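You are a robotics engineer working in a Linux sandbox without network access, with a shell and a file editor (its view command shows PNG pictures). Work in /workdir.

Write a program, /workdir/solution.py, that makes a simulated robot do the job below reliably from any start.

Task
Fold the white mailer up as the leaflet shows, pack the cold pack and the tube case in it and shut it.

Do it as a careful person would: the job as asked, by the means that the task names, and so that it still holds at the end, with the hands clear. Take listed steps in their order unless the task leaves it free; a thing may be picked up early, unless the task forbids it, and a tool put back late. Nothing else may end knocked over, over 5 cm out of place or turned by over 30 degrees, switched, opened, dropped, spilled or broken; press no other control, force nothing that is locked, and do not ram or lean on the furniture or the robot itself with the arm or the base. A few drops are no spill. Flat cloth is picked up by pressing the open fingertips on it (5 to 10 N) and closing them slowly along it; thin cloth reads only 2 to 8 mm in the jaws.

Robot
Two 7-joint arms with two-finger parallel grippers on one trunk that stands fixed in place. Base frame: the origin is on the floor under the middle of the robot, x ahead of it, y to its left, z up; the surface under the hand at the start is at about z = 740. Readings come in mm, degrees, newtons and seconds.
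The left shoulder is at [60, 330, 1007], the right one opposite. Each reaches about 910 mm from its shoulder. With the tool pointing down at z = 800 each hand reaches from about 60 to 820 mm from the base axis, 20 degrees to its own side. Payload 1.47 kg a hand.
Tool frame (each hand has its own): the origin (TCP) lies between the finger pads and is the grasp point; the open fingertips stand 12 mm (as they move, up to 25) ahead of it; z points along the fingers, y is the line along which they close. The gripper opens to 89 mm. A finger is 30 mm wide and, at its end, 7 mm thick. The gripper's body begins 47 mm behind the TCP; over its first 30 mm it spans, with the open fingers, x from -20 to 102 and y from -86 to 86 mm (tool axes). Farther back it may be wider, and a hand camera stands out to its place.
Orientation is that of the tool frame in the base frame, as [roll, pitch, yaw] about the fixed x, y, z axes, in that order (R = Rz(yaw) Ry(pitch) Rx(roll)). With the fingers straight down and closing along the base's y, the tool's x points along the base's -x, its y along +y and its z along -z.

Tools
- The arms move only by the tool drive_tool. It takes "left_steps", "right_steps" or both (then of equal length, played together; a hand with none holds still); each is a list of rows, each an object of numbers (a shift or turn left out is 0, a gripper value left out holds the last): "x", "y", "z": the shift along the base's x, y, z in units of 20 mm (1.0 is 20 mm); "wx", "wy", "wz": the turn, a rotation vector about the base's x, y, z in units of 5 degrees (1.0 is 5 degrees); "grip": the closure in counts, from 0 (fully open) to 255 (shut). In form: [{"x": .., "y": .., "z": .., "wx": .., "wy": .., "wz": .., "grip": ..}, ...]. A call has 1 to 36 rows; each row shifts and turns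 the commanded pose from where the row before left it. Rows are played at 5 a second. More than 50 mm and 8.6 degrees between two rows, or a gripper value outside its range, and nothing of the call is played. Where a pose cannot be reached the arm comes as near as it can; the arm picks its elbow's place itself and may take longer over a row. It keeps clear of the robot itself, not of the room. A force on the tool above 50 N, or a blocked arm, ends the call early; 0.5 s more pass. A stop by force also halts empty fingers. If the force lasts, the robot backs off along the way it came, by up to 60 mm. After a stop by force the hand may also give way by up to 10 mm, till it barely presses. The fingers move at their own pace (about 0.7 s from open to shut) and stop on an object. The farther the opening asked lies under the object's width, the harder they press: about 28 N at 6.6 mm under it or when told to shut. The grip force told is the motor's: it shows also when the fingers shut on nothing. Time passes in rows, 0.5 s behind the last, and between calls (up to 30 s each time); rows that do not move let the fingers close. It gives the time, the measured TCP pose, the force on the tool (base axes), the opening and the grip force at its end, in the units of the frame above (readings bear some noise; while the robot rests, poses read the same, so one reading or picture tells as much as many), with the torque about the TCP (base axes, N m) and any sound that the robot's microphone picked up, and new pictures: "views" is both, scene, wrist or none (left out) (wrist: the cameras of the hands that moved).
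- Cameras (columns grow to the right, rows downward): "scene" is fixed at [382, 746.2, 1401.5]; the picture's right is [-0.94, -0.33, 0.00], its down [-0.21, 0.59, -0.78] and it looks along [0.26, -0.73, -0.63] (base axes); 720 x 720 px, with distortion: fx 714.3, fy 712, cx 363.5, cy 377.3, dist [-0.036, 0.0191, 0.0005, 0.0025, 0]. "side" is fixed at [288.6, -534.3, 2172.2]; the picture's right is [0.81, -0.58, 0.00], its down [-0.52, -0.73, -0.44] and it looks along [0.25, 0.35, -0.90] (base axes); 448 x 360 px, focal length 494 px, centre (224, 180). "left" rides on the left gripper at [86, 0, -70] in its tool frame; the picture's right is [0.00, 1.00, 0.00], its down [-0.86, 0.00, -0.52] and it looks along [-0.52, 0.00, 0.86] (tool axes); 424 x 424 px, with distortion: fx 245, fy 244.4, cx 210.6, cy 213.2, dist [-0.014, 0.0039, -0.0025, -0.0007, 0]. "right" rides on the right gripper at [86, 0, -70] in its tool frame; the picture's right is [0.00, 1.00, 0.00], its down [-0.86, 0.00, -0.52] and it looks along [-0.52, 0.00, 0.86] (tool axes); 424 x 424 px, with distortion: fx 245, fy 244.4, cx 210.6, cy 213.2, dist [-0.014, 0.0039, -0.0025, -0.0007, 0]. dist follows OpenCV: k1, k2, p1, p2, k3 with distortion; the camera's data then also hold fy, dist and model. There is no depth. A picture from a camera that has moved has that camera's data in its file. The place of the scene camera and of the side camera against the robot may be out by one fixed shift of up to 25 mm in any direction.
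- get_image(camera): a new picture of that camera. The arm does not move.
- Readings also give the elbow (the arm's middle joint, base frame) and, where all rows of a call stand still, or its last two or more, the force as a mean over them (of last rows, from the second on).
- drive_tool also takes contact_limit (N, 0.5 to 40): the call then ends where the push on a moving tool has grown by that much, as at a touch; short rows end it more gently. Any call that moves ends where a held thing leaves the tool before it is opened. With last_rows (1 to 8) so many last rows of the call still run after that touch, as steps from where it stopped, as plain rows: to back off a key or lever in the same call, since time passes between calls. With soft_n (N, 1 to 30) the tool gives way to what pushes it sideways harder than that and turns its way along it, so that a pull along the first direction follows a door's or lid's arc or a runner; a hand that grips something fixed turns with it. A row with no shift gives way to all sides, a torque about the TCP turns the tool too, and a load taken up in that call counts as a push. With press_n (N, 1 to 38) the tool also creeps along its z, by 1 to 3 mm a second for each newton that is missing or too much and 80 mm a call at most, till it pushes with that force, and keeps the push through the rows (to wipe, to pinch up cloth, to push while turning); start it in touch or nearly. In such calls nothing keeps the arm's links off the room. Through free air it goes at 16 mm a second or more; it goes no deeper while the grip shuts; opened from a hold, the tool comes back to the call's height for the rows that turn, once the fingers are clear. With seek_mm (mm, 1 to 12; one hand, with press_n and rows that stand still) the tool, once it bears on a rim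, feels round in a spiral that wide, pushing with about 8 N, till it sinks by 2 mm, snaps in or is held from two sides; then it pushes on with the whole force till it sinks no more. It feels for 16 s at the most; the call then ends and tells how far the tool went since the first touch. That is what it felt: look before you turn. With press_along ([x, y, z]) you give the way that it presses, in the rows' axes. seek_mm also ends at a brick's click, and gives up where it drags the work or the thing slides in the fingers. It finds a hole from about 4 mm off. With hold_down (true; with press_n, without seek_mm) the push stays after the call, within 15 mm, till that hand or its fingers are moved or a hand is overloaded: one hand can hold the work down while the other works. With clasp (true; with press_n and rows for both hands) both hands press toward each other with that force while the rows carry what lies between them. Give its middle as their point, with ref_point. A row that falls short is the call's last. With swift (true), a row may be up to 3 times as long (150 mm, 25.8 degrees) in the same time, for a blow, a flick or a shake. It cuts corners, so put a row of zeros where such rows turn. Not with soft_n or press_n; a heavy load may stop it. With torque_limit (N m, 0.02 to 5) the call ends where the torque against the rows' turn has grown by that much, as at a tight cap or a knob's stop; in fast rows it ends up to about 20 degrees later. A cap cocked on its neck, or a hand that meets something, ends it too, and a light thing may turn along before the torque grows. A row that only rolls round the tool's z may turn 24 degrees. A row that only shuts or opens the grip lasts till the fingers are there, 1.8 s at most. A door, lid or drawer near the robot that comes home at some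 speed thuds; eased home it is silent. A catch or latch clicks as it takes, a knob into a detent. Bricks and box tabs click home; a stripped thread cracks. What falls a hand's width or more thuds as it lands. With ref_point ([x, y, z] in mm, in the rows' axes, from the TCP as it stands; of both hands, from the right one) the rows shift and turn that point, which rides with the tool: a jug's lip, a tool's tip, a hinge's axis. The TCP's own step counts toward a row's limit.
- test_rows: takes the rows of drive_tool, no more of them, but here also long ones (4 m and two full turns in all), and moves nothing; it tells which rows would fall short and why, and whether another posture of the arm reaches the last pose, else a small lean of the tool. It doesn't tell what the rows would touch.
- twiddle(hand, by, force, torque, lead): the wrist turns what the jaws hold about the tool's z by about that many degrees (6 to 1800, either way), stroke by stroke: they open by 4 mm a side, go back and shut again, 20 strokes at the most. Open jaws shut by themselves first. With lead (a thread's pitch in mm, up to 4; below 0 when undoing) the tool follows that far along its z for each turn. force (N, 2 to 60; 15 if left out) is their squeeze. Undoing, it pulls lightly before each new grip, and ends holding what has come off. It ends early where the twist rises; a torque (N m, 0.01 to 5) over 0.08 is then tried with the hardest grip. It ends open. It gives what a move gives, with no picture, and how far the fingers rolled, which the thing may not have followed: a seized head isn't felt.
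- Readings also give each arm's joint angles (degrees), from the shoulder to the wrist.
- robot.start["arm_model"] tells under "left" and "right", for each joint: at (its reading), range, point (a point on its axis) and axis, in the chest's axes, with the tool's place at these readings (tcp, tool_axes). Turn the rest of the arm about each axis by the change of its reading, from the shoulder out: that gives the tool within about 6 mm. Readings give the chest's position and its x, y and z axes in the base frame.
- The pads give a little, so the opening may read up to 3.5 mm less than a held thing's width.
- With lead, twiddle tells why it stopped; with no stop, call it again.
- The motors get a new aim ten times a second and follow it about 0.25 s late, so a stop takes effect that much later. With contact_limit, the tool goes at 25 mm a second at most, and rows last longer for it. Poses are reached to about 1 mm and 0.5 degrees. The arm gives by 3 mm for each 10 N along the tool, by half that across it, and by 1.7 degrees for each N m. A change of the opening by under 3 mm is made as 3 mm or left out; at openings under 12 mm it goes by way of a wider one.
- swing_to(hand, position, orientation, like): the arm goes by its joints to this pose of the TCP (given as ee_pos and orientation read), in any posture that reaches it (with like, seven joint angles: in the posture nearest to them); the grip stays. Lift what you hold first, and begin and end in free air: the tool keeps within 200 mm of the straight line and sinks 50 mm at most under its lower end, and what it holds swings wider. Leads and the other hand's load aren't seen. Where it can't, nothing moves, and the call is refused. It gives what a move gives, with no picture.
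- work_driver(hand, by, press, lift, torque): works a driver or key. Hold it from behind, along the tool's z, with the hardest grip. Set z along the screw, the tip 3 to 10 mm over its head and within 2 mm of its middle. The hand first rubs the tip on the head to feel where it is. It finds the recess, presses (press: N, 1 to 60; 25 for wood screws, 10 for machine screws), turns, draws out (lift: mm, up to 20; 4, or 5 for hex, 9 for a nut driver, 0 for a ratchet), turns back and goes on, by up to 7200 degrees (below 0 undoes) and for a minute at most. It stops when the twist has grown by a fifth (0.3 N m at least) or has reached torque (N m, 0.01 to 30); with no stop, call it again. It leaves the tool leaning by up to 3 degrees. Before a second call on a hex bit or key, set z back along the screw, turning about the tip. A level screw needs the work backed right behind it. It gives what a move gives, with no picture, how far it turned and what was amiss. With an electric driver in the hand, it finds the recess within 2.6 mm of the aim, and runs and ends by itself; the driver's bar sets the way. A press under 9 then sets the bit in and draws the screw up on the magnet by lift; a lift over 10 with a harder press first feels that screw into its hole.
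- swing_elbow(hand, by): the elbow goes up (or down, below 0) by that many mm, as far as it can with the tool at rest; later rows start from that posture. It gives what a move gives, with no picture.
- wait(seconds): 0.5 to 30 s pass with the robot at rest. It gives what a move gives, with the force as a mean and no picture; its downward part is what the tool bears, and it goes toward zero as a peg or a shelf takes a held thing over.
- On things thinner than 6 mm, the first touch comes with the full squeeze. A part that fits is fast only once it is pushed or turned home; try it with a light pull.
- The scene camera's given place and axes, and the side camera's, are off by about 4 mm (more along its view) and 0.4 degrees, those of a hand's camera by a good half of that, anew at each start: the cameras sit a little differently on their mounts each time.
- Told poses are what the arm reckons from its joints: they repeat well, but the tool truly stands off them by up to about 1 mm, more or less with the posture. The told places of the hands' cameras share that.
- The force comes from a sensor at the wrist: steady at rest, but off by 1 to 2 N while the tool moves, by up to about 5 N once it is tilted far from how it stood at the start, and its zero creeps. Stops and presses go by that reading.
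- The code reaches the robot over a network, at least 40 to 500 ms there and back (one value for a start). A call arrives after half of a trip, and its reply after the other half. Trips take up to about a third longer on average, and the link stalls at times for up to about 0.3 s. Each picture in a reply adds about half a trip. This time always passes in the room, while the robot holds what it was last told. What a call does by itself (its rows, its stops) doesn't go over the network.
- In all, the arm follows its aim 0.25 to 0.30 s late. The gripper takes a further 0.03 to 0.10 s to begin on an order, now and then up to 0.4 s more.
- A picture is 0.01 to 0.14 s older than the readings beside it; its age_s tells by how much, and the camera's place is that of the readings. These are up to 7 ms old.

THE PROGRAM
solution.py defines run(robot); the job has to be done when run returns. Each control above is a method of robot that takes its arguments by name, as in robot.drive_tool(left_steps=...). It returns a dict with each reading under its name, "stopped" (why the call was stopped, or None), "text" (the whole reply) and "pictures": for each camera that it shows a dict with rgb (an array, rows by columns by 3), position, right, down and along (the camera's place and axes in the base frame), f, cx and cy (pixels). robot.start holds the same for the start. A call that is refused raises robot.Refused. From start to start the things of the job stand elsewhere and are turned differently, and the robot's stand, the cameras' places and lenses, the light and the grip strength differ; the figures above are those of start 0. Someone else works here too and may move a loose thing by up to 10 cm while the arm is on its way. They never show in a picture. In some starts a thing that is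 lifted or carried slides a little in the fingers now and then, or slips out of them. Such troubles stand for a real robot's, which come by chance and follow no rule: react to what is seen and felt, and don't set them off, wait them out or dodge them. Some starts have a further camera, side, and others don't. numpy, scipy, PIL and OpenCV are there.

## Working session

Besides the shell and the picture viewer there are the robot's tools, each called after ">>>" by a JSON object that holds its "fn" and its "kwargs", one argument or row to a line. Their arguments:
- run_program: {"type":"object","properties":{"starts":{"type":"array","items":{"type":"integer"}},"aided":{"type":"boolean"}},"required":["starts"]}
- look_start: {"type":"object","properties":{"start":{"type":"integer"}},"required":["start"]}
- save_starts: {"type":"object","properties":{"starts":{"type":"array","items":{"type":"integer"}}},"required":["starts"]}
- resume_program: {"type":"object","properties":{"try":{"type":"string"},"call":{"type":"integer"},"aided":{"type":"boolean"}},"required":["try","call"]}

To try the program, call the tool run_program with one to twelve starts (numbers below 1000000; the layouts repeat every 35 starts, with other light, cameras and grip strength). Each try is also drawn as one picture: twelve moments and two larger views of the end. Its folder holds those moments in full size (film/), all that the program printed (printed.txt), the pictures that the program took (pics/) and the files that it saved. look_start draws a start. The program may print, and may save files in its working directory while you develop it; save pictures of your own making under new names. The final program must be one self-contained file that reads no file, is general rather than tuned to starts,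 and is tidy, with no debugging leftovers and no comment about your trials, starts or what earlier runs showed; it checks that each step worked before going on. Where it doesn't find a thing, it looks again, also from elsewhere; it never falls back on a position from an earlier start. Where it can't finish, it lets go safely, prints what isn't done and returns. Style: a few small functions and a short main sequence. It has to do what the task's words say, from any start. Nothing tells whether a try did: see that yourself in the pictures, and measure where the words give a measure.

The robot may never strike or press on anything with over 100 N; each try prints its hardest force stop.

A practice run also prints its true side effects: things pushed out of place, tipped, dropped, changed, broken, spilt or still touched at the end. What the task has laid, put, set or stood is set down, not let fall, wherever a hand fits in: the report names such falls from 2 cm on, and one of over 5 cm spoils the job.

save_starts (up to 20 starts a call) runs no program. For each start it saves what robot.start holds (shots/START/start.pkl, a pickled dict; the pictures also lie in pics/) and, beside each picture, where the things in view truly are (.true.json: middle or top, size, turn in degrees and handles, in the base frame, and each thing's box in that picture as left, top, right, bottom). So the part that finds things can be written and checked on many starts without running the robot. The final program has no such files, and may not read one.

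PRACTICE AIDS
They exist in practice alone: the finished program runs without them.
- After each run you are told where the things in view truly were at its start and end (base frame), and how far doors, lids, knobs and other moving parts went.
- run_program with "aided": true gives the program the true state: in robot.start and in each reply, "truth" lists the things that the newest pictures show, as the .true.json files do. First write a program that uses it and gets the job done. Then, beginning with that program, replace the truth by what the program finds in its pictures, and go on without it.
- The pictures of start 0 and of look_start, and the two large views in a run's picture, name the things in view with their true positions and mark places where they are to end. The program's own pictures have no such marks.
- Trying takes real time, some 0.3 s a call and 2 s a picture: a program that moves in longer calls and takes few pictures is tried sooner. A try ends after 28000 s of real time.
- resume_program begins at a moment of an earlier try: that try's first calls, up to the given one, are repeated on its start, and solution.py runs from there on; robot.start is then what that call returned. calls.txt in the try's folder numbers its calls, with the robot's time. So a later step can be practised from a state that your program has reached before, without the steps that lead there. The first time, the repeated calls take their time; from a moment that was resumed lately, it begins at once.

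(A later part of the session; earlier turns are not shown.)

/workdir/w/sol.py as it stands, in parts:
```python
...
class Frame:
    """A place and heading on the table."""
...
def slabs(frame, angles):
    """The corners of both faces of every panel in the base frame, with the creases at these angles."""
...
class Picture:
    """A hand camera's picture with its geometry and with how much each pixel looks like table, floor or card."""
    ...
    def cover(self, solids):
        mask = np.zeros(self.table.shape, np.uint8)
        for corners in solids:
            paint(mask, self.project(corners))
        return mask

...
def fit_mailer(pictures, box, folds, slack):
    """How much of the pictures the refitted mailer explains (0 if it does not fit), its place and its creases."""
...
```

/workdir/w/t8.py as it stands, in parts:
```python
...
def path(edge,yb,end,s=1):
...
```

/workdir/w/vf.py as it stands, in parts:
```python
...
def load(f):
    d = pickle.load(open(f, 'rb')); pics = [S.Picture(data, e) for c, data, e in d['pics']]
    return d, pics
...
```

```bash
cd /workdir; sed -n 480,900p w/sol.py
```

```text
def drive(paths, step=40, rows=1, carrying=False, **options):
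    """Moves hands along their paths, at most step a row; tells whether a touch that was asked for ended it."""
    ways = in_between(paths, step, rows)
    while any(ways.values()):
        steps = {f'{hand.name}_steps': [row(a, b) for a, b in zip([hand.aim] + way, way[:36])]
                 for hand, way in ways.items()}
        reply = next(iter(ways)).link.call('drive_tool', **steps, **options)
        stop, short = reply['stopped'] or '', re.search(r'.*out of reach.*', reply['text'])
        played = int(re.search(r'row (\d+)', stop).group(1)) - 1 if 'left the tool' in stop else 36
        for hand, way in ways.items():
            hand.aim = way[:36][-1]._replace(gap=None)
            if stop or short:
                hand.resync()
            del way[:played]
        require(not short, short and short.group())
        if 'as much as was asked' in stop:
            return True
        require(not stop or 'left the tool' in stop and not carrying, stop)
    return False


def drag(paths):
    """Presses the fingertips on what they touch, draws that along their paths and lifts them off."""
    press = dict(press_n=5, press_along=[0, 0, -1])
    drive({hand: [hand.aim] for hand in paths}, rows=4, **press)
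    drive(paths, step=6, contact_limit=25, **press)
    drive({hand: [hand.aim.moved(Z * 70)] for hand in paths})
    for hand in paths:
        hand.resync()


# ---------------------------------------------------------------- keeping track of the mailer

class Job:
    """What is known of the table and the mailer, and which hand holds the front wall."""

    def __init__(self, robot):
        self.link = Link(robot)
        self.hands = {side: Hand(self.link, side) for side in SIDES}
        self.box, self.edge, self.lid_side, self.holder = Frame(560, 0, 0), None, None, None
        self.folds = {name: (0, 1) for name in PANELS if name != 'floor'}
        self.angles = dict.fromkeys(self.folds, 0)
        self.pictures, self.bent_from, self.rolled = [], {}, set()

    def expect(self, name, angle, spread):
        if abs(angle - self.folds[name][0]) > 10:
            self.bent_from[name] = self.folds[name][0], angle
        self.folds[name] = angle, spread

    def cramped(self):
        return self.edge < BEAM + 160

    def brink(self):
        """The x of the blank's middle while its long walls are raised."""
        return self.edge + 32 if self.cramped() else max(self.edge + 32, BEAM + 227)

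    def wait(self, seconds):
        self.link.call('wait', seconds=seconds)

    def free_hands(self):
        return [hand for hand in self.hands.values() if hand is not self.holder]


def overview(job, x=560):
    """Pictures of the whole table from high up."""
    for hand in sorted(job.hands.values(), key=lambda h: h.side * h.aim.tip[1]):
        hand.swing(Pose(vec(x, 300 * hand.side, TABLE + 320), tool(hand.side, ahead=-20)))
    drive({hand: [hand.aim._replace(gap=0)] for hand in job.hands.values()}, rows=4)
    return [hand.picture() for hand in job.hands.values()]


def viewpoint(job, hand, back=30):
    """From the hand's own side; higher and closer once the side walls no longer stand out."""
    back, aside, height, lean = (60, 145, 270, 22) if len(job.rolled) == 2 else (back, 200, 200, 10)
    place = vec(job.box.x - back, job.box.y + aside * hand.side, TABLE + height)
    return Pose(place, tool(hand.side, lean, camera=90), 0)


def fit_mailer(pictures, box, folds, slack):
    """How much of the pictures the refitted mailer explains (0 if it does not fit), its place and its creases."""
    def model(values):
        return slabs(Frame(*values[:3]), dict(zip(folds, values[3:])))

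    angles, spreads = zip(*folds.values())
    values, doubt, support = fit(model, (box.x, box.y, box.yaw, *angles), (slack, slack, slack / 2, *spreads), pictures)
    solids = model(values)
    in_view = sum(np.isfinite(p.sample(p.ground, p.silhouette(solids)[3], np.nan)).sum() for p in pictures)
    good = support > max(35, 0.4 * in_view) and max(doubt[:3] * (1, 1, 2)) < 2.5 and bare_share(pictures, solids) < 0.03
    explained = sum(np.nansum(p.cover(solids) * (1 - 5 * p.ground)) for p in pictures)
    return max(explained, 1) * good, Frame(*values[:3]), dict(zip(folds, values[3:]))


def locate(job, pictures, slack=15, span=0, unsure=False):
    """Refits the mailer and tells whether it was found.

    With a span it is searched for first. If unsure, the latest folds may have come only part of the way.
    """
    found = []
    for share in np.linspace(1, 0, 5 if unsure and job.bent_from else 1):
        partly = {n: (a + share * (b - a), 10) for n, (a, b) in job.bent_from.items() if share < 1}
        folds = {**job.folds, **partly}
        box = search(pictures, job.box, {n: a for n, (a, _) in folds.items()}, span) if span else job.box
        score, box, angles = fit_mailer(pictures, box, folds, slack)
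        found.append((score * (0.98 if partly else 1), box, angles, partly))
    score, box, angles, partly = max(found, key=lambda f: f[0])
    if score:
        job.box, job.angles, job.pictures = box, angles, pictures
        job.folds.update({name: (angles[name], 10) for name in partly})
    return score > 0


def look(job, hands=None, back=30, slack=15, unsure=False):
    """Takes the free hands to their viewpoints and locates the mailer anew; returns how far it has moved."""
    hands, last = hands or job.free_hands(), job.box
    drive({hand: [viewpoint(job, hand, back)] for hand in hands})
    pictures = [hand.picture() for hand in hands]
    found = any(locate(job, pictures, slack, span, unsure) for span in (0, 48))
    require(found, 'the mailer does not look as it should')
    return np.linalg.norm(job.box.origin - last.origin) + 1.5 * abs(wrap(job.box.yaw - last.yaw))


def find_mailer(job):
    """Searches the whole table from high up, from further places if need be, and then looks from close by."""
    pictures = []
    for x in (560, 440, 640):
        pictures += overview(job, x)
        if locate(job, pictures, span=56 if job.lid_side else 180, unsure=True):
            look(job, unsure=True)
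            return pictures + job.pictures
    raise Trouble('the mailer is not to be seen')


def survey(job):
    """Finds the blank and the table's edge, and corrects the hand cameras by their views of the blank."""
    def model(values):
        for hand, error in zip(job.hands.values(), values[3:].reshape(2, 6)):
            hand.camera_error[:] = error
        return slabs(Frame(*values[:3]), {})

    pictures = find_mailer(job)
    values, _, _ = fit(model, [job.box.x, job.box.y, job.box.yaw] + [0] * 12,
                       [10, 10, 5] + 2 * [2, 2, 3.5, 0.3, 0.3, 0.3], pictures, (8, 4, 3, 3))
    job.box, job.edge, job.pictures = Frame(*values[:3]), table_edge(pictures), pictures
    job.lid_side = 1 if cos(job.box.yaw) > 0 else -1


def require_angle(job, name, low, high):
    require(low < job.angles[name] < high, f'the {name} stands at {job.angles[name]:.0f} degrees')


def require_past(job, name, angle, pictures, share=0.5):
    """The table or the floor has to show where the panel would be if it had stopped at that angle."""
    stopped = slabs(job.box, {**job.angles, name: angle})[list(PANELS).index(name)]
    require(bare_share(pictures, [stopped], slabs(job.box, job.angles), 'ground') > share, f'the {name} is not folded')


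# ---------------------------------------------------------------- items

def grasp_heading(hand, item):
    """The camera's swing with which the jaws close across the item."""
    return wrap(2 * (item.yaw * hand.side - 45)) / 2 + 45


def over_item(hand, item, height):
    return hand.within_reach(Pose(item(0, 0, height), tool(hand.side, camera=grasp_heading(hand, item)), FULL_GAP))


def spot_item(job, name, pictures):
    """Finds an item in these pictures, or else from high up."""
    item = find_item(pictures, name, job.edge)
    for x in (560, 660, 440):
        item = item or find_item(overview(job, x), name, job.edge)
    require(item, f'the {name} is not to be seen')
    return item


def require_at(job, hand, name, place, tolerance):
    item = find_item([hand.picture()], name, job.edge)
    require(item and np.linalg.norm(item.origin - place) < tolerance, f'the {name} is not under the hand')


def pick(job, hand, name, item):
    """Looks at the item from close by, grips it across its width and lifts it a little; returns where it lay."""
    width = ITEMS[name][1]
    hand.swing(over_item(hand, item, 190), camera=grasp_heading(hand, item))
    for _ in range(4):
        hand.go(over_item(hand, item, 110), rows=4)
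        last, item = item, find_item([hand.picture()], name, job.edge)
        require(item, f'the {name} is not where it was')
        if np.linalg.norm(item.origin - last.origin) < 15:
            break
    R = over_item(hand, item, 24).R
    grip = fingertips(item(0, 0, 8), R, width)._replace(gap=width + 24)
    hand.go(grip.moved(-R[:, 2] * 30)._replace(gap=FULL_GAP))
    require_at(job, hand, name, item.origin, 18)
    hand.go(grip.moved(-R[:, 2] * 26), rows=2)
    require(not hand.go(grip, step=5, contact_limit=10), f'the fingers meet something at the {name}')
    hand.set_gap(width - 8)
    require(hand.grips(width), f'the {name} is not in the jaws')
    hand.shift(Z * 16, step=8, carrying=True)
    return item


def in_hand(hand, name):
    """The held item's middle and axes in the tool's frame, seen by the hand's own camera."""
    def held(values):
        return vec(values[0], 0, values[1]), turn(Y, values[2])

    def placed(values):
        middle, axes = held(values)
        return hand.aim.tip + hand.aim.R @ middle, hand.aim.R @ axes

    picture = hand.picture()
    require(hand.grips(ITEMS[name][1]), f'the {name} has slipped out')
    return held(fit_item(picture, name, placed, (0, 5 - ITEMS[name][2] / 2, 0), (12, 4, 8)))


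def holding_at(place, level, name, held, R):
    """The pose that has the held item flat at place, level above the table; R is the upright tool to turn from."""
    middle, axes = held
    R = R @ axes.T
    return Pose(place + Z * (level + ITEMS[name][2] / 2) - R @ middle, R)


def work_area(job):
    """The cells that the blank and the lowered hands will pass over."""
    frames = [job.box]
    while next_place(frames[-1], job) and len(frames) < 60:
        frames += frames[-1].toward(next_place(frames[-1], job), 4)
    bench = bench_place(job)
    area = np.zeros(GRID.shape[:2], np.uint8)
    for frame in frames:
        paint(area, cells(np.concatenate(slabs(frame, {}))))
    for frame in frames[-1].toward(bench, 8):
        paint(area, cells(block(frame.origin, frame.R, (450, 130, 0))))
    paint(area, cells(block(bench(0, -25, 0), bench.R, (730, 50, 0))))
    paint(area, cells(block(bench.origin, bench.R, (460, 230, 0))))
    return area


def set_aside(job, name, side, survey_pictures):
    """Moves the item to the nearest free place on the table if it lies in the way of the folding."""
    hand, item = job.hands[side], spot_item(job, name, survey_pictures)
    footprint = np.zeros(GRID.shape[:2], np.uint8)
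    paint(footprint, cells(block(item.origin, item.R, ITEMS[name])))
    to_work = distance_transform_edt(work_area(job) == 0) * CELL
    if to_work[footprint > 0].min() > 25:
        return
    bare = np.max([p.from_above(p.table) for p in survey_pictures], 0) > 0.6
    to_rim = distance_transform_edt(bare | (cv2.dilate(footprint, np.ones((15, 15))) > 0)) * CELL
    reach = np.linalg.norm(GRID - hand.shoulder, axis=2)
    score = np.minimum(np.minimum(to_work - 30, to_rim - 10), 70) - 0.02 * np.linalg.norm(GRID - item.origin, axis=2)
    score -= 0.15 * np.maximum(reach - 620, 0)
    score[(reach < 280) | (reach > 695) | (GRID[..., 1] * side < 200)] = -np.inf
    place = GRID[np.unravel_index(score.argmax(), score.shape)]
    item = pick(job, hand, name, item)
    hand.shift(place - item.origin, step=25, carrying=True)
    upright = tool(side, camera=grasp_heading(hand, item))
    hand.go(holding_at(place, -1, name, in_hand(hand, name), upright), step=4, contact_limit=5)
    hand.set_gap(ITEMS[name][1] + 20)
    hand.go(hand.aim.moved(Z * 30), hand.within_reach(hand.aim.moved(Z * 110)))
    require_at(job, hand, name, place, 25)
    hand.go(hand.within_reach(hand.aim.moved(Z * 90)))


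# ---------------------------------------------------------------- laying the blank and raising its long walls

def next_place(box, job):
    """Where the next stroke is to take the blank, or None once it lies right.

    It is to lie with its lid to one side and a corner of its front wall and of its flap over the table's edge,
    so that a finger gets under them. The overhanging side wall droops, so it either stays short of the beam or
    slides onto it in one stroke, askew, while the table still bears it.
    """
    crossing = job.cramped() and box.x > BEAM + 215
    angle = wrap(90 - (101 if crossing else 86.5) * job.lid_side - box.yaw)
    inland = abs(angle) > 21 or crossing and abs(box.x - job.edge - 125) > 16
    shift = vec((job.edge + 125 if inland else job.brink()) - box.x, -55 * job.lid_side - box.y)
    if abs(angle) < 1.4 and abs(shift[0]) < 5 and abs(shift[1]) < 25:
        return None
    shift *= 65 / max(np.linalg.norm(shift), 65)
    return Frame(box.x + shift[0], box.y + shift[1], box.yaw + np.clip(angle, -48, 48))


def bench_place(job):
    """Where the box stands for the rest of the work: the lid toward the robot, an end toward each hand."""
    return Frame(max(job.edge + 70, 460), 0, 90)


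def stroke(job, goal):
    """Drags the blank toward goal under a fingertip of each hand; the blank lags behind them."""
    box = job.box
    shift, angle = (goal.origin - box.origin) / 0.72, wrap(goal.yaw - box.yaw) / 0.58
    shares = np.linspace(0, 1, max(2, int(abs(angle) / 6) + 1) + 1)
    turns = [turn(Z, angle * (f - 0.5)) for f in shares]
    ways = {hand: np.array([box(0, 18, CARD) + shift * (f - 0.2) + Q @ Y * 95 * side for f, Q in zip(shares, turns)])
            for side, hand in job.hands.items()}
    inward = X * max(0, job.edge + 30 - min(way[:, 0].min() for way in ways.values()))
    paths = {hand: [resting(p, hand.reaching(p, Q @ tool(hand.side, 10))) for p, Q in zip(way + inward, turns)]
             for hand, way in ways.items()}
    drive({hand: [path[0].moved(Z * z) for z in (70, 9, 0)] for hand, path in paths.items()})
    drag({hand: path[1:] for hand, path in paths.items()})
    job.box = goal


def lay_blank(job):
    for hand in job.hands.values():
        hand.swing(viewpoint(job, hand), 10, 90)
    for _ in range(14):
        look(job, slack=30)
        goal = next_place(job.box, job)
        if goal is None:
            return
        stroke(job, goal)
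    raise Trouble('the blank does not come to lie at the edge')


def behind_panel(box, crease, out, angle, length, lane):
    """The shut fingers, leaned outward, as they bear a panel of this length at angle; lane is along its crease."""
    def heading(a):
        return box.along(*out) * cos(a) + Z * sin(a)

    hinge = box(*(vec(*crease) + np.abs(out[::-1]) * lane), CARD / 2)
    panel, inward, body, back = heading(angle), heading(angle + 90), heading(50), heading(140)
    if angle < 50:
        tip = hinge + length * panel - 13 * back - 28 * body
    else:
        corners = [a * back + b * body for a, b in ((7, 0), (13, 8), (-7, 0), (-13, 8))]
        tip = hinge + (length - 20) * panel - max(corners, key=lambda c: c @ inward)
    across = np.cross(Z, heading(0))
    return Pose(tip - inward * CARD / 2, pointing(-body, across * np.sign(across[0])), 0)


def sweep(box, crease, out, *keys):
    """The poses of behind_panel through keys of (angle, length, lane)."""
    filled = [vec(*keys[0])]
    for a, b in zip(np.array(keys), np.array(keys[1:])):
        filled += list(np.linspace(a, b, int(np.ceil(max(np.abs(b - a) / (5, 20, 20)))) + 1)[1:])
    return [behind_panel(box, crease, out, *key) for key in filled]


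def pin_floor(job, hand, u, v, lean):
    """Holds the blank down with a fingertip and has the other hand see that it lies where it did."""
    pose = resting(job.box(u, v, CARD), tool(hand.side, lean))
    hand.go(pose.moved(job.box.along(0, -33, 90)), pose.moved(job.box.along(0, -33, 10)), pose.moved(Z * 10))
    hand.go(pose, step=5)
    hand.bear_down(20)
    require(look(job, [job.hands[-hand.side]]) < 10, 'the blank has been moved')


def lift_off(hand, height, back=0):
    hand.go(hand.aim.moved(Z * 15), hand.aim.moved(Z * height - hand.aim.R[:, 2] * back), step=25)
    hand.resync()


def free_lane(job, end, length):
    """The u at which a long wall's free edge stands out from the table far enough for a finger."""
    return (job.edge - 36 - job.box(0, end * (54 + length), 0)[0]) / job.box.R[0, 0]


def overfold(job, hand, end, length, beside, there, back):
    """Comes under a long wall's free edge, bends it far past upright and lets it take the set.

    The finger passes the angles of beside outside the table's edge, and then the keys of there and back.
    """
    box, out, lane = job.box, (0, end), free_lane(job, end, length)
    require(abs(lane) < 99, 'the blank has moved off the edge')
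    poses = sweep(box, (0, 54 * end), out, *[(angle, length, lane) for angle in (-5, *beside)], *there)
    square = turn(Z, 90 - 90 * job.lid_side - box.yaw)
    poses = [pose._replace(R=square @ pose.R) if pose.tip[2] < TABLE - 10 else pose for pose in poses]
    before, clear = (poses[0].moved(vec(0, y * end * job.lid_side, z)) for y, z in ((40, 0), (130, 220)))
    hand.swing(clear, lean=40, flipped=job.cramped())
    hand.go(before.moved(Z * 110), before)
    hand.go(*poses, step=20)
    job.wait(30)
    poses = sweep(box, (0, 54 * end), out, there[-1], *back)
    hand.go(*poses, poses[-1].moved(box.along(*out) * 30), step=20)
    hand.go(clear)
    if job.cramped():
        hand.swing(clear, lean=40)


def raise_back_wall(job):
    lay_blank(job)
    s = job.lid_side
    pusher, holder, lane = job.hands[s], job.hands[-s], -20 * s
    pin_floor(job, holder, -15 * s, -38, 50)
    job.expect('back wall', 82, 8)
    job.expect('lid', 0, 1.5)
    for side in SIDES.values():
        job.expect(f'{side} back ear', -9, 4)
    overfold(job, pusher, 1, 223, (55, 14), [(16, 223, lane), (100, 223, lane), (105, 72, lane), (156, 72, lane)],
             [(95, 72, lane), (95, 223, lane), (70, 223, lane)])
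    lift_off(holder, 90, 60)
    look(job)
    require_angle(job, 'back wall', 74, 100)


def over_lid(job, hand, R):
    """Takes the hand from its side of the table over the raised lid."""
    high = Pose(job.box(0, -25, 280), R, 0)
    hand.go(hand.aim.moved(Z * (high.tip[2] - hand.aim.tip[2])), hand.within_reach(high))


def draw_back_to_edge(job, hand):
    """Draws the front wall further over the table's edge if a finger would only get under its ear."""
    for _ in range(4):
        short = abs(free_lane(job, -1, 63)) - 86
        if short < 8:
            return
        way = X * min(short / 0.65, 60)
        pose = resting(job.box(0, -95, CARD) + way, tool(hand.side, 10))
        hand.go(pose.moved(Z * 70), pose.moved(Z * 9), pose)
        drag({hand: [pose.moved(-way)]})
        look(job, slack=25)


def raise_front_wall(job):
    s = job.lid_side
    pusher, holder, lane = job.hands[-s], job.hands[s], -30 * s
```

```bash
cd /workdir; sed -n 900,1322p w/sol.py
```

```text
    pusher, holder, lane = job.hands[-s], job.hands[s], -30 * s
    draw_back_to_edge(job, pusher)
    over_lid(job, holder, tool(s, 3))
    pin_floor(job, holder, 15 * s, 8, 3)
    job.expect('front wall', 83, 6)
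    overfold(job, pusher, -1, 63, (35,), [(80, 63, lane), (144, 70, lane)], [(72, 63, lane)])
    lift_off(holder, 100)
    over_lid(job, holder, holder.aim.R)
    above = holder.picture()
    holder.go(viewpoint(job, holder).moved(Z * 80))
    look(job)
    require_past(job, 'front wall', 60, [above])


# ---------------------------------------------------------------- holding the box by its front wall

def on_front_wall(box, side, v=-54, z=30, gap=0):
    return Pose(box(35 * side, v, z), box.tool(side, camera=90), gap)


def aside(box, side):
    return Pose(box(230 * side, -30, 150), box.tool(side, 40), 0)


def grip_front_wall(job, hand):
    box, s = job.box, hand.side
    v = -54 - 40 * cos(job.angles['front wall'])
    hand.go(on_front_wall(box, s, v, 80, 30), step=30)
    require(not hand.go(on_front_wall(box, s, v, 30, 30), step=10, contact_limit=10), 'the fingers meet the mailer')
    hand.go(on_front_wall(box, s), rows=7)
    require(hand.grips(CARD), 'the front wall is not in the jaws')
    job.holder = hand
    job.expect('front wall', 90, 1)


def release_front_wall(job):
    hand, box = job.holder, job.box
    if hand:
        hand.set_gap(22)
        hand.shift(Z * 55, step=20)
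        hand.resync()
        hand.go(Pose(box(170 * hand.side, -75, 130), hand.aim.R))
        forget_hold(job)


def forget_hold(job):
    if job.holder and not job.rolled:
        job.expect('front wall', 85, 5)
    job.holder = None


def hold_with(job, side):
    """Has that hand hold the box down by its front wall; returns the other one."""
    hand = job.hands[side]
    if job.holder is not hand or not hand.grips(CARD):
        release_front_wall(job)
        look(job)
        if not on_bench(job):
            turn_to_bench(job)
            return hold_with(job, side)
        hand.go(Pose(job.box(170 * side, -75, 130), job.box.tool(side, camera=90)))
        grip_front_wall(job, hand)
        hand.bear_down(10)
        require(look(job, slack=4) < 15, 'the mailer has been moved')
    return job.hands[-side]


def on_bench(job):
    bench = bench_place(job)
    return np.linalg.norm(job.box.origin - bench.origin) < 35 and abs(wrap(job.box.yaw - bench.yaw)) < 12


def turn_to_bench(job):
    """Carries the box by its front wall, just clear of the table."""
    s, bench = 1 if cos(job.box.yaw) > 0 else -1, bench_place(job)
    hand, other = job.hands[s], job.hands[-s]
    other.go(aside(bench, -s).moved(vec(0, -120 * s, 50)))
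    over_lid(job, hand, job.box.tool(s, camera=90))
    grip_front_wall(job, hand)
    way = job.box.toward(bench, int(abs(wrap(bench.yaw - job.box.yaw)) / 5) + 2)
    job.box = way[len(way) // 2]
    hand.go(*[on_front_wall(frame, s, z=36) for frame in way], on_front_wall(bench, s), step=20, carrying=True)
    hand.bear_down(10)
    job.box = bench
    look(job, slack=8)
    require(on_bench(job), 'the mailer has not come along')


# ---------------------------------------------------------------- ears, side walls and lid

def tip_path(box, side, lean, *points):
    return [Pose(box(side * u, v, z), box.tool(side, lean), 0) for u, v, z in points]


def fold_ears(job, side):
    """Sweeps both ears of one end in and far past square, so that they spring back to square."""
    hand = hold_with(job, -side)
    box = job.box
    front = (124, -82), (122, -65), (116, -46), (95, -30), (74, -8), (56, -22), (54, -25)
    back = (124, 95), (122, 70), (116, 50), (95, 32), (74, 10), (56, 24), (54, 30)
    ears = [f'{hand.name} front ear', f'{hand.name} back ear']
    hand.go(aside(box, side))
    for ear, end, keys, rest in zip(ears, (-1, 1), (front, back), (83, 93)):
        poses = tip_path(box, side, 55, *[(u, v, 16) for u, v in keys])
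        job.expect(ear, rest, 5)
        hand.go(*tip_path(box, side, 55, (165, keys[0][1], 35)), poses[0])
        hand.go(*poses[1:], step=10)
        job.wait(1)
        hand.go(*tip_path(box, side, 55, (60, 5 * end, 25), (130, 0, 110), (170, 0, 100)), step=20)
    hand.go(aside(box, side))
    look(job, back=0, slack=4)
    for ear in ears:
        require_past(job, ear, 0, job.pictures)


def straighten_back_wall(job, hand):
    """The wall top only passes over the back ear while the back wall is nearly upright."""
    box, s = job.box, hand.side
    hand.go(aside(box, s), *tip_path(box, s, 55, (165, 125, 110), (150, 125, 60), (70, 115, 30)))
    hand.go(*tip_path(box, s, 55, (70, 68, 30)), step=8)
    job.wait(10)
    hand.go(*tip_path(box, s, 55, (70, 110, 30), (150, 120, 60), (200, 60, 110)), step=15)
    job.expect('back wall', 86, 5)
    look(job, slack=4)
    require_angle(job, 'back wall', 82, 96)


def over_side_wall(box, side, u, z, rise, gap):
    """The pose with the inner jaw's tip at u, z and the body rising outward at that angle."""
    across = box.along(-side * sin(rise), 0, cos(rise))
    return fingertips(box(side * u, -5, z) - across * gap / 2, box.tool(side, 90 - rise), gap)


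def seat_tabs(hand, box):
    """Pinches the double wall low down and draws it toward the floor till both tabs have clicked."""
    pinch = (62, 22, 90, 34), (72, 20, 90, 24), (79, 21, 90, 17), (85, 24, 90, 10)
    for _ in range(3):
        hand.go(*[over_side_wall(box, hand.side, *key) for key in pinch], step=6, rows=3)
        hand.set_gap(0)
        for _ in range(6):
            if hand.link.clicks < TABS:
                hand.shift(-4 * Z, rows=3)
        hand.set_gap(35)
        if hand.link.clicks >= TABS:
            return


def under_side_wall(box, side):
    """The way to the place beside a side wall from which a finger goes in under it."""
    pose = behind_panel(box, (side * 93.2, 0), (side, 0), 18, 129, -25).moved(box.along(45 * side, 0))
    return pose.moved(Z * 90), pose


def raise_side_wall(job, side):
    """Lifts the box to get a finger under one end and bends that wall up so far that it stays off the table."""
    hand = hold_with(job, -side)
    box, holder = job.box, job.holder
    poses = sweep(box, (side * 93.2, 0), (side, 0), (18, 129, -25), (56, 129, -25))
    hand.go(*under_side_wall(box, side))
    holder.shift(Z * 55, step=15, carrying=True)
    hand.go(poses[0], step=15)
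    require(holder.grips(CARD), 'the mailer has slipped out')
    holder.shift(-Z * 55, step=15, carrying=True)
    holder.bear_down(10)
    job.expect(f'{hand.name} outer wall', 19, 6)
    job.expect(f'{hand.name} wall top', 2, 2)
    job.expect(f'{hand.name} inner wall', 2, 2)
    hand.go(*poses, *poses[::-1], *under_side_wall(box, side)[::-1], step=20)
    look(job, slack=4)
    require_angle(job, f'{hand.name} outer wall', 11, 40)
    job.link.clicks = 0


def roll_side_wall(job, side):
    """Sweeps the outer wall upright and rolls the inner wall over the ears till its tabs are in their slots."""
    hand = hold_with(job, -side)
    if job.link.clicks < TABS and not job.rolled:
        straighten_back_wall(job, hand)
    box = job.box
    for part, angle in (('outer wall', 90), ('wall top', 80), ('inner wall', 99), ('front ear', 90), ('back ear', 90)):
        job.expect(f'{hand.name} {part}', angle, 0.5)
    if job.link.clicks < TABS:
        hand.go(*under_side_wall(box, side))
        hand.go(*sweep(box, (side * 93.2, 0), (side, 0), (18, 129, -25), (60, 129, -20), (90, 125, -5)), step=20)
        over = (73, 91, 60, 20), (56, 81, 68, 48), (53, 68, 72, 48), (53, 50, 78, 45), (54, 34, 85, 43)
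        hand.go(*[over_side_wall(box, side, *key) for key in over], step=6, rows=3)
        seat_tabs(hand, box)
        hand.shift(Z * 100)
        hand.go(aside(box, side))
    require(job.link.clicks >= TABS, f'the {hand.name} tabs have not clicked')
    job.rolled.add(side)
    job.bent_from.clear()
    job.expect('back wall', 89, 1)
    look(job, slack=4)


def on_lid(angle, along, off=0):
    """v and z of a point on a panel that starts at the origin and leans forward from upright by angle."""
    return along * vec(-sin(angle), cos(angle)) + off * vec(cos(angle), sin(angle))


def fold_flap(job, side):
    """Grips the tuck flap from the side and turns it so far that it keeps enough spring to hold the lid shut."""
    def grip(angle, u, gap):
        flap = box.along(0, -sin(angle), cos(angle))
        return fingertips(box(side * u, 57, 169) + 36 * flap, pointing(box.along(-side, 0), flap), gap)

    hand = hold_with(job, -side)
    box, start = job.box, job.angles['flap']
    if start > 45:
        return
    hand.go(aside(box, side).moved(Z * 50), grip(start, 165, 45), grip(start, 60, 45), step=30)
    hand.go(grip(start, 60, 0), rows=6)
    require(hand.grips(CARD), 'the flap is not in the jaws')
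    job.expect('flap', 55, 8)
    hand.go(*[grip(angle, 60, 0) for angle in np.linspace(start, 120, 16)])
    hand.go(*[grip(angle, 60, 0) for angle in np.linspace(120, 70, 8)])
    hand.go(grip(70, 60, 25), rows=3)
    hand.go(grip(70, 180, 25), aside(box, side))
    look(job, slack=4)
    require_angle(job, 'flap', 40, 80)


def fold_wing(job, side, lean_lid=False):
    """Sweeps a lid wing flat onto the lid, so that it springs back to square.

    With lean_lid the push goes on and leaves the lid leaning back, out of the way of the packing hand.
    """
    def beside_lid(u, off):
        return u, *(HINGE + on_lid(lid, 58, off))

    def leaning(angle):
        return 34, *(HINGE + (-15, 11) + on_lid(-angle, 58, -6))

    hand = hold_with(job, -side)
    box, lid, wing = job.box, job.angles['lid'], f'{hand.name} wing'
    keys = (118, 16), (112, -6), (90, -26), (66, -44), (44, -30), (34, -12)
    job.expect(wing, 94, 2)
    hand.go(aside(box, side), *tip_path(box, side, 80, (175, 30, 135), beside_lid(165, 51), beside_lid(122, 46)))
    hand.go(*tip_path(box, side, 80, *[beside_lid(*key) for key in keys]), step=10)
    if lean_lid:
        job.expect('lid', -30, 8)
        angles = [a for a in (12, 24, 36, 48, 58, 68) if a > -lid] + [74, 74, 74, 56, 38, 20]
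        hand.go(*tip_path(box, side, 80, *map(leaning, angles)))
    hand.go(*tip_path(box, side, 80, (42, -20, 126), (160, -25, 135)), step=20)
    hand.go(aside(box, side))
    look(job, slack=4)
    hand.go(Pose(job.box(60 * side, 110, 265), job.box.tool(side)))
    require_past(job, wing, 72, [hand.picture()], 0.25)
    hand.go(viewpoint(job, hand))
    if lean_lid:
        require_angle(job, 'lid', -45, -15)


# ---------------------------------------------------------------- packing and shutting

def look_inside(job, hand, name, level):
    """Where the item lies in the box, or None."""
    look(job)
    hand.go(hand.within_reach(Pose(job.box(0, -70, 210), job.box.tool(hand.side, camera=90), FULL_GAP)))
    item = find_item([hand.picture()], name, job.edge, level)
    hand.go(viewpoint(job, hand))
    return item if item and (np.abs(job.box.local(item.origin)[:2]) < (80, 50)).all() else None


def slide_item(hand, item, top, goal, camera):
    """Feels for the item's top and draws it to goal under the shut fingertips."""
    pose = Pose(item(0, 0, top), tool(hand.side, camera=camera), 0)
    hand.go(pose.moved(Z * 170), pose.moved(Z * (70 - top)))
    hand.go(pose, step=5, contact_limit=3)
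    swung = turn(Z, wrap(2 * (goal.yaw - item.yaw)) / 2)
    drag({hand: [Pose(hand.aim.tip + goal.origin - item.origin, swung @ pose.R)]})
    hand.shift(Z * 100)


def clear_of_box(job, hand, name):
    """Where the item lies, once there is room for the open jaws between it and the box."""
    item = spot_item(job, name, job.pictures)
    u, v, _ = job.box.local(item.origin)
    away = job.box.along(u - np.clip(u, -96, 96), min(v + 57, 0))
    gap = np.linalg.norm(away)
    require(gap > 0, f'the {name} lies on the box')
    if gap > 90:
        return item
    goal = Frame(*(item.origin + away * (115 / gap - 1))[:2], item.yaw)
    slide_item(hand, item, ITEMS[name][2], goal, np.clip(np.degrees(np.arctan2(away[1] * hand.side, away[0])), -45, 90))
    look(job)
    return spot_item(job, name, job.pictures)


def put_in(job, hand, name, level):
    """Carries the item low over the table to the front wall, over that, and down on what lies there up to level."""
    def way(*points):
        return [holding_at(box(u * hand.side, v, 0), z, name, held, R) for u, v, z in points]

    pick(job, hand, name, clear_of_box(job, hand, name))
    box, R, held = job.box, job.box.tool(hand.side, camera=90), in_hand(hand, name)
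    hand.go(*way((210, -108, 16), (90, -108, 16)), step=25, carrying=True)
    look(job, [job.hands[-hand.side]])
    box, R, held = job.box, job.box.tool(hand.side, camera=90), in_hand(hand, name)
    hand.go(*way((50, -108, 16), (40, -98, 80), (0, -40, 80), (0, -4, 80), (0, -3, 45)), step=25, carrying=True)
    if hand.go(*way((0, -3, level)), step=4, contact_limit=3, carrying=True):
        hand.shift(Z * 2)
    hand.set_gap(ITEMS[name][1] + 4)
    hand.go(Pose(box(0, -4, 85), R), Pose(box(0, -50, 95), R), Pose(box(170 * hand.side, -65, 130), R), step=20)


def in_lids_way(box, name, item):
    u, v, _ = box.local(block(item.origin, item.R, ITEMS[name])).T
    return np.abs(u).max() > 80 or v.min() < -48


def pack(job, name, side, level):
    hand = job.hands[side]
    release_front_wall(job)
    for _ in range(4):
        item = look_inside(job, hand, name, level)
        if not item:
            put_in(job, hand, name, level)
        elif in_lids_way(job.box, name, item):
            require(job.box.x > job.edge + 50, 'the box stands too close to the edge')
            slide_item(hand, item, level + ITEMS[name][2], Frame(*job.box(0, -3, 0)[:2], job.box.yaw), 90)
        else:
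            return
    raise Trouble(f'the {name} does not come to lie in the box')


def astride(box, side, lid, flap, along, tilt=0, spare=0):
    """Open jaws over the flap's crease: one holds the lid at its angle, the other the flap at its own."""
    front = on_lid(lid, 104.7) + on_lid(lid + flap, along, CARD / 2)
    gap = (CARD / 2 - front @ on_lid(lid, 0, 1)) / cos(lid - tilt) + spare
    v, z = HINGE + front + on_lid(tilt, 0, gap / 2)
    return fingertips(box(10 * side, v, z), box.tool(side, ahead=tilt, camera=90), gap)


def pressing_lid(box, side, lid, along, gap):
    v, z = HINGE - (gap / 2, 0) + on_lid(lid, along, CARD / 2)
    return fingertips(box(10 * side, v, z), box.tool(side, camera=90), gap)


def shut_lid(job):
    """One hand holds the box by a side wall; the other keeps the flap bent in and brings the lid down."""
    holder, hand = job.hands[1], job.hands[-1]
    look(job)
    box, rest = job.box, job.angles['lid']
    R = box.tool(1, 12, camera=90)
    rim = fingertips(box(88.5, 0, 67) + 15 * R[:, 0], R, 40)
    holder.go(rim.moved(box.along(60, -25, 40)), rim.moved(box.along(0, -10, 14)), rim.moved(Z * 7), step=25)
    holder.go(rim, step=4)
    holder.bear_down(16)
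    job.expect('lid', 90, 6)
    job.expect('flap', 90, 2)
    above = astride(box, -1, rest, 35, 48, rest, 14)
    hand.go(hand.aim.moved(Z * 80), above.moved(Z * 50), above)
    keys = [(rest, 58, 44, rest, 12), (rest, 80, 42, rest, 10), (rest, 100, 41, rest + 4, 8),
            (rest, 112, 40, 0.6 * rest, 3), (rest / 2, 112, 40, rest / 3), (0, 112, 40), (15, 112, 39),
            (30, 112, 38), (45, 113, 32)]
    hand.go(*[astride(box, -1, *key) for key in keys], step=5, rows=3)
    keys = [(50, 56, 44), (56, 55, 44), (62, 55, 44), (66, 55, 44),
            (73, 56, 52), (78, 66, 52), (83, 78, 52), (87, 88, 52), (90, 92, 52), (93, 92, 52)]
    hand.go(*[pressing_lid(box, -1, *key) for key in keys], step=5, rows=3)
    hand.shift(Z * 60, step=15)
    lift_off(holder, 60)
    look(job)
    require_angle(job, 'lid', 84, 98)
    for angle in (72, 45, 10, -25):
        require_past(job, 'lid', angle, job.pictures)


# ---------------------------------------------------------------- main sequence

def let_go(job):
    """Sets down what is held, opens the hands and draws them back from whatever they touch."""
    forget_hold(job)
    job.wait(0.5)
    for hand in job.hands.values():
        with contextlib.suppress(Trouble):
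            if any(hand.grips(width) for _, width, _ in ITEMS.values()):
                hand.shift(Z * (TABLE - hand.aim.tip[2]), step=5, contact_limit=6)
            hand.set_gap(min(hand.read('grip_width') + 10, FULL_GAP))
            hand.shift(-hand.aim.R[:, 2] * 70, step=15)
            hand.resync()
            hand.shift(Z * max(0, TABLE + 260 - hand.aim.tip[2]))


def attempt(job, step, *args):
    """Does a step and tells whether it worked; after trouble it lets go, finds the mailer again and starts over."""
    job.bent_from.clear()
    for again in range(6):
        try:
            if again:
                find_mailer(job)
            step(job, *args)
            return True
        except Trouble as trouble:
            print(f'{step.__name__}: {trouble}')
            let_go(job)
    return False


def steps(job):
    s, pictures = job.lid_side, job.pictures
    return [
        (set_aside, 'cold pack', 1, pictures), (set_aside, 'tube case', -1, pictures),
        (raise_back_wall,), (raise_front_wall,), (turn_to_bench,),
        (fold_ears, -s), (fold_ears, s),
        (raise_side_wall, s), (roll_side_wall, s), (raise_side_wall, -s), (roll_side_wall, -s),
        (fold_flap, -s), (fold_wing, -s), (fold_wing, s, True),
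        (pack, 'cold pack', 1, CARD), (pack, 'tube case', -1, CARD + ITEMS['cold pack'][2]),
        (shut_lid,),
    ]


def run(robot):
    job = Job(robot)
    if not attempt(job, survey):
        print('Nothing is done: the mailer was not found.')
        return
    to_do = steps(job)
    while to_do and attempt(job, *to_do[0]):
        del to_do[0]
    undone = ', '.join(step.__name__.replace('_', ' ') for step, *_ in to_do)
    print(f'Not done: {undone}.' if undone else 'The mailer is folded, packed and shut.')
```

```bash
cd /workdir; cat w/dev.py; cat w/build.sh; cat w/off.py; ls runs/076_start92 | head -60; grep -n "past\|TROUBLE\|not folded" runs/076_start92/log.txt | tail -30
```

```text
# ================================================================ DEV HARNESS
import pickle, sys, traceback, builtins
np.set_printoptions(precision=1, suppress=True, linewidth=200)
LOG = []
def log(*a):
    LOG.append(' '.join(map(str, a)))
    with open('log.txt', 'a') as f: f.write(LOG[-1] + '\n')
class Count:
    def __init__(s, r, n=0): s._r = r; s.n = n; s.start = r.start; s.Refused = r.Refused; s.T = {}; s.t = r.start['time_s']
    def __getattr__(s, k):
        def f(**a):
            s.n += 1; r = getattr(s._r, k)(**a); s.t = r.get('time_s', s.t)
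            if getattr(s, '__dict__').get('stale') and k == 'get_image': s.T = {}; s.stale = False
            for t in r.get('truth') or []: s.T[t['name'].replace('white mailer ', '')] = t
            if k != 'get_image' and 'left_ft_force' in r:
                log('   #%d %s t%.0f' % (s.n, k[:5], s.t), *[f"{h[0]} {np.array(r[h+'_ee_pos']).round().astype(int)} F{np.array(r[h+'_ft_force'])} w{r[h+'_grip_width']} g{r[h+'_grasp_force']:.0f} J{np.round(r[h+'_joint angles']).astype(int)}" for h in ('left', 'right') if h + '_steps' in a or a.get('hand') == h or k == 'wait'], r['stopped'] or '', *re.findall(r'heard:.*', r['text']))
            return r
        return f
AB = lambda n: ''.join(w[0] for w in n.split()).upper() if n not in ('lid', 'flap', 'tuck flap') else n[-4:].upper()
def truth_name(n):
    n = n.replace('left', 'R_').replace('right', 'left').replace('R_', 'right').replace('wing', 'lid wing')
    return 'tuck flap' if n == 'flap' else n
_fit, _fit_mailer, _locate = fit, fit_mailer, locate
def fit(*a, **k):
    fit.last = r = _fit(*a, **k); return r
HYP = []
def fit_mailer(*a):
    r = _fit_mailer(*a); HYP.append((r[0],) + fit.last); return r
def locate(job, pictures, slack=15, span=0, unsure=False):
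    before = dict(box=(job.box.x, job.box.y, job.box.yaw), folds=dict(job.folds), slack=slack, call=job.link.robot.n, edge=job.edge, bent_from=dict(job.bent_from))
    HYP.clear(); good = _locate(job, pictures, slack, span, unsure); T = job.link.robot.T; m = T.get('white mailer')
    _, v, d, n = next((h for h in HYP if good and h[1][0] == job.box.x), HYP[0])
    err = np.round([v[0] - m['centre'][0], v[1] - m['centre'][1], wrap(v[2] - m['yaw'])], 1) if m else ''
    ang = ' '.join(f"{AB(k)}={a:.0f}" + (f"/{T[truth_name(k)]['now']:.0f}" if truth_name(k) in T else '') for k, a in zip(job.folds, v[3:]) if abs(a) > 3 and job.folds[k][1] > 0.6 and 'ear' not in k or abs(T.get(truth_name(k), {}).get('now', a) - a) > 5)
    S = slabs(Frame(*v[:3]), dict(zip(job.folds, v[3:])))
    log('  fit #%d' % job.link.robot.n, 'ok' if good else 'BAD', v[:3], 'moved', v[:3] - before['box'], 'err', err, 'sd', d[:3], 'n %d/%d' % (n, sum(np.isfinite(p.sample(p.ground, p.silhouette(S)[3], np.nan)).sum() for p in pictures)), [int(h[0]) for h in HYP] if len(HYP) > 1 else '', 'sh %.3f' % bare_share(pictures, S), ang)
    before.update(truth=dict(T), pics=[p.raw for p in pictures]); job.link.robot.stale = True
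    pickle.dump(before, open('fit%03d_%d.pkl' % (job.link.robot.n, slack), 'wb'))
    return good
_pinit = Picture.__init__
def _init(s, data, error): _pinit(s, data, error); Picture.last = s.raw = None, data, error.copy()
Picture.__init__ = _init
_find_item = find_item
def find_item(pictures, name, edge, level=0):
    r = _find_item(pictures, name, edge, level); t = JOB.link.robot.T.get(name)
    if len(pictures) == 1: pickle.dump(dict(pics=[p.raw for p in pictures], name=name, edge=edge, level=level, truth=t), open('item%03d.pkl' % JOB.link.robot.n, 'wb'))
    log('  item', name, r and vec(r.x, r.y, r.yaw), t and (t['centre'], t['yaw'], t['tilt'])); return r
_in_hand = in_hand
def in_hand(hand, name):
    r = _in_hand(hand, name); t = JOB.link.robot.T.get(name)
    pickle.dump(dict(pics=[Picture.last], name=name, aim=tuple(hand.aim), truth=t), open('hand%03d.pkl' % JOB.link.robot.n, 'wb'))
    log('  in hand', fit.last[0], 'est', hand.aim.tip + hand.aim.R @ r[0], t and (t['centre'], t['yaw'], t['tilt'])); return r
_lay = lay_blank
def lay_blank(job):
    _lay(job); log('STATE', 2, state(job))
_let_go = let_go
def let_go(job):
    log('TROUBLE', repr(sys.exc_info()[1])[:200]); _let_go(job)
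def peek(job, tag=''):
    job.link.robot.T = {}; job.link.robot.get_image(camera='scene'); T = job.link.robot.T; m = T.get('white mailer') or {}
    log('  peek', tag, m.get('centre'), m.get('yaw'), ' '.join(f"{AB(k)}={t['now']:.0f}" for k, t in sorted(T.items()) if abs(t.get('now') or 0) > 2))
def state(job):
    r = lambda a: np.round(np.array(a, float), 2).tolist()
    return repr(dict(box=r([job.box.x, job.box.y, job.box.yaw]), edge=r(job.edge), lid_side=job.lid_side, rolled=list(job.rolled), holder=job.holder and job.holder.side, folds={k: v for k, v in job.folds.items() if v != (0, 1)}, angles={k: round(float(v), 1) for k, v in job.angles.items() if abs(v) > 2}, err={s: r(h.camera_error) for s, h in job.hands.items()}, aim={s: [r(h.aim.tip), r(to_rotvec(h.aim.R))] for s, h in job.hands.items()}, n=job.link.robot.n, t=job.link.robot.t))
def restore(job, S):
    job.box = Frame(*S['box']); job.edge = S['edge']; job.lid_side = S['lid_side']; job.holder = S['holder'] and job.hands[S['holder']]
    job.rolled = set(S.get('rolled', [s for s, n in SIDES.items() if S['folds'].get(n + ' outer wall', [0])[0] == 90])); job.folds.update(S['folds']); job.angles.update(S['angles']); job.link.robot.n = S['n']
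    for s, h in job.hands.items():
        h.camera_error[:] = S['err'][s]; h.aim = Pose(vec(*S['aim'][s][0]), from_rotvec(S['aim'][s][1]))
def run(robot):
    global JOB
    JOB = job = Job(Count(robot))
    try:
        FIRST = 0
        if robot.start['time_s'] > 1:
            FIRST, S = min(RESUMES, key=lambda r: sum(np.linalg.norm(vec(*r[1]['aim'][s][0]) - h.aim.tip) for s, h in job.hands.items()) + abs(r[1].get('t', 0) - robot.start['time_s']) * 0.01)
            restore(job, S)
        else:
            assert attempt(job, survey); log('survey', vec(job.box.x, job.box.y, job.box.yaw), 'edge %.1f' % job.edge, 's', job.lid_side, [h.camera_error for h in job.hands.values()])
        for k, step in enumerate(steps(job)):
            if k < FIRST or k > LAST: continue
            log('STATE', k, state(job)); log('STEP', k, step[0].__name__, 'call', job.link.robot.n, 't', job.link.robot.t)
            if RETRY: assert attempt(job, *step)
            else: step[0](job, *step[1:])
        log('STATE', LAST + 1, state(job)); print('done; calls', job.link.robot.n)
    except Exception as e:
        log('FAIL', traceback.format_exc()); print('FAIL', [l for l in LOG if l.startswith('STEP')][-1:], repr(e)[:300], '|', traceback.format_exc().split('\n')[-6][:100].strip())
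        for c in ('scene', 'left', 'right'): job.link.robot.get_image(camera=c)
        log('truth', {AB(k): t.get('now') for k, t in job.link.robot.T.items()})
_bare = bare_share
def bare_share(*a):
    bare_share.last = r = _bare(*a); return r
_past = require_past
def require_past(job, name, angle, pictures, share=0.5):
    if 'w' in name: pickle.dump(dict(pics=[p.raw for p in pictures], box=(job.box.x, job.box.y, job.box.yaw), angles=dict(job.angles)), open('wing%03d.pkl' % job.link.robot.n, 'wb'))
    try: _past(job, name, angle, pictures, share)
    finally: log('  past', name, angle, '%.2f' % bare_share.last, 'true', job.link.robot.T.get(truth_name(name), {}).get('now'))
#!/bin/bash
# build.sh LAST RETRY [run:step ...] -> solution.py (dev build); prints the call to resume from for each run:step
cd /workdir; L=$1; T=$2; shift; shift; R=""
for a in "$@"; do r=${a%:*}; k=${a#*:}; S=$(grep -h "^STATE $k " runs/$r*/log.txt | tail -1 | cut -d' ' -f3-); R="$R($k, $S), "; echo $(basename runs/$r*) $(echo "$S" | grep -o "'n': [0-9]*"); done
cat w/sol.py w/dev.py > solution.py; echo "LAST, RETRY, RESUMES = $L, $T, [$R]" >> solution.py
[ -f w/extra.py ] && cat w/extra.py >> solution.py; python3 -m pyflakes solution.py 2>/dev/null | grep -v "redefinition\|imported but" ; python3 -c "import solution"
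import sys, json; sys.path.insert(0,'/workdir/w')
import numpy as np, sol as S
from PIL import Image
def pic(run, name):
    d=json.load(open(f'/workdir/runs/{run}/pics/{name}.json')); d['rgb']=np.array(Image.open(f'/workdir/runs/{run}/pics/{name}.png').convert('RGB')); return S.Picture(d, np.zeros(6))
calls.txt
film
film.png
fit005_15.pkl
fit008_15.pkl
fit045_30.pkl
fit053_30.pkl
fit060_30.pkl
fit067_30.pkl
fit074_30.pkl
fit081_30.pkl
fit088_30.pkl
fit093_15.pkl
fit105_15.pkl
fit111_15.pkl
fit125_15.pkl
fit134_8.pkl
fit146_4.pkl
fit152_15.pkl
fit159_4.pkl
fit171_4.pkl
fit183_15.pkl
fit186_15.pkl
fit189_15.pkl
fit196_4.pkl
fit208_4.pkl
fit220_15.pkl
fit223_15.pkl
fit226_15.pkl
fit233_4.pkl
fit245_4.pkl
fit257_15.pkl
fit260_15.pkl
fit263_15.pkl
fit270_4.pkl
fit282_4.pkl
fit294_15.pkl
fit297_15.pkl
fit300_15.pkl
fit307_4.pkl
fit319_4.pkl
fit331_15.pkl
fit334_15.pkl
fit337_15.pkl
fit344_4.pkl
fit356_4.pkl
hand019.pkl
hand035.pkl
item011.pkl
item013.pkl
item023.pkl
item027.pkl
item029.pkl
item039.pkl
log.txt
pics
printed.txt
solution.py
wing125.pkl
126:  past front wall 60 0.98 true 82.0
152:  past left front ear 0 1.00 true 82.4
153:  past left back ear 0 1.00 true 91.7
180:  past right front ear 0 1.00 true 82.2
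181:  past right back ear 0 0.39 true 91.5
182:TROUBLE Trouble('the right back ear is not folded')
217:  past right front ear 0 1.00 true 83.9
218:  past right back ear 0 0.48 true 94.3
219:TROUBLE Trouble('the right back ear is not folded')
254:  past right front ear 0 1.00 true 85.3
255:  past right back ear 0 0.43 true 95.9
256:TROUBLE Trouble('the right back ear is not folded')
291:  past right front ear 0 1.00 true 86.5
292:  past right back ear 0 0.38 true 96.4
293:TROUBLE Trouble('the right back ear is not folded')
328:  past right front ear 0 1.00 true 86.1
329:  past right back ear 0 0.33 true 96.8
330:TROUBLE Trouble('the right back ear is not folded')
365:  past right front ear 0 1.00 true 86.3
366:  past right back ear 0 0.41 true 97.2
367:TROUBLE Trouble('the right back ear is not folded')
```

```bash
cd /workdir; cat w/vf.py; cat > w/vp.py <<'E'
import sys, pickle; sys.path.insert(0,'/workdir/w')
import numpy as np, cv2, sol as S
from PIL import Image
d=pickle.load(open(sys.argv[1],'rb')); name=sys.argv[2]; angle=float(sys.argv[3])
P=[S.Picture(p[1],p[2]) for p in d['pics']]
sc,box,ang=S.fit_mailer(P,S.Frame(*d['box']),d['folds'],d['slack'])
print(box.x,box.y,box.yaw,{k:round(v) for k,v in ang.items()})
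st=S.slabs(box,{**ang,name:angle})[list(S.PANELS).index(name)]; al=S.slabs(box,ang)
out=[]
for p,raw in zip(P,d['pics']):
    inside = cv2.erode(p.cover([st]), np.ones((3, 3))) > cv2.dilate(p.cover(al), np.ones((3, 3)))
    im=np.array(raw[1]['rgb']).copy(); print(inside.sum(), np.nanmean(p.ground[inside]>0.7), im[inside].mean(0))
    im=cv2.resize(im,None,fx=2,fy=2,interpolation=cv2.INTER_NEAREST); m=cv2.resize(inside.astype(np.uint8),None,fx=2,fy=2,interpolation=cv2.INTER_NEAREST)
    cv2.drawContours(im,cv2.findContours(m,0,1)[0],-1,(255,0,0),1)
    g=cv2.resize((np.nan_to_num(p.ground,nan=0.3)*255).astype(np.uint8),None,fx=2,fy=2,interpolation=cv2.INTER_NEAREST); g=np.dstack([g]*3).copy()
    cv2.drawContours(g,cv2.findContours(m,0,1)[0],-1,(255,0,0),1)
    out.append(np.hstack([im,g]))
Image.fromarray(np.vstack(out)).save('/workdir/w/m.png')
E
python3 w/vp.py runs/076_start92/fit171_4.pkl "right back ear" 0
```

```text
"""vf.py fit.pkl [size] -> w/m.png : refit and overlay"""
import sys, pickle, importlib.util, numpy as np, cv2
sys.path.insert(0, '/workdir/w')
import sol as S
def load(f):
    d = pickle.load(open(f, 'rb')); pics = [S.Picture(data, e) for c, data, e in d['pics']]
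    return d, pics
def refit(d, pics):
    folds = d['folds']
    model = lambda v: S.slabs(S.Frame(*v[:3]), dict(zip(folds, v[3:])))
    a, sp = zip(*folds.values()); k = d['slack']
    v, doubt, n = S.fit(model, (*d['box'], *a), (k, k, k / 2, *sp), pics)
    return v, doubt, n, model
def draw(d, pics, solids, k=1.5, mask=False):
    out = []
    for (c, data, e), p in zip(d['pics'], pics):
        im = np.array(data['rgb'])[..., ::-1].copy()
        if mask: im = np.repeat((np.nan_to_num(p.ground,nan=0.5) * 255).astype(np.uint8)[..., None], 3, 2)
        im = cv2.resize(im, None, fx=k, fy=k, interpolation=cv2.INTER_CUBIC)
        for s in solids:
            h = cv2.convexHull(np.clip((p.project(s) + .5) * k - .5, -4000, 4000).astype(np.float32))
            cv2.polylines(im, [np.round(h * 16).astype(np.int32)], True, (0, 0, 255), 1, cv2.LINE_AA, 4)
        for q in p.match(solids, 3)[4]: cv2.circle(im, tuple(np.round((q + .5) * k - .5).astype(int).tolist()), 1, (255, 0, 0), -1)
        out.append(im)
    return np.hstack(out)
if __name__ == '__main__':
    rows = []
    for f in [a for a in sys.argv[1:] if a.endswith('pkl')]:
        d, pics = load(f); v, doubt, n, model = refit(d, pics)
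        print(np.round(v[:3], 1), np.round(doubt[:3], 1), n, S.bare_share(pics, model(v)), {k: round(a) for k, a in zip(d['folds'], v[3:]) if abs(a) > 3})
        rows.append(draw(d, pics[-2:], model(v)) if len(pics) <= 2 else draw(d, pics, model(v), 0.75))
        if 'mask' in sys.argv: rows.append(draw(d, pics, model(v), mask=True))
    w = max(r.shape[1] for r in rows)
    cv2.imwrite('/workdir/w/m.png', np.vstack([np.pad(r, ((0, 0), (0, w - r.shape[1]), (0, 0))) for r in rows]))
465.42083632061406 -0.7614849835959606 89.68962555277972 {'front wall': 90, 'back wall': 78, 'lid': 0, 'flap': 0, 'left front ear': 83, 'left back ear': 93, 'left wing': 0, 'left outer wall': 0, 'left wall top': 0, 'left inner wall': 0, 'right front ear': 83, 'right back ear': 93, 'right wing': 0, 'right outer wall': 0, 'right wall top': 0, 'right inner wall': 0}
419 0.3914081145584726 [91.24582339 97.94033413 86.36038186]
```

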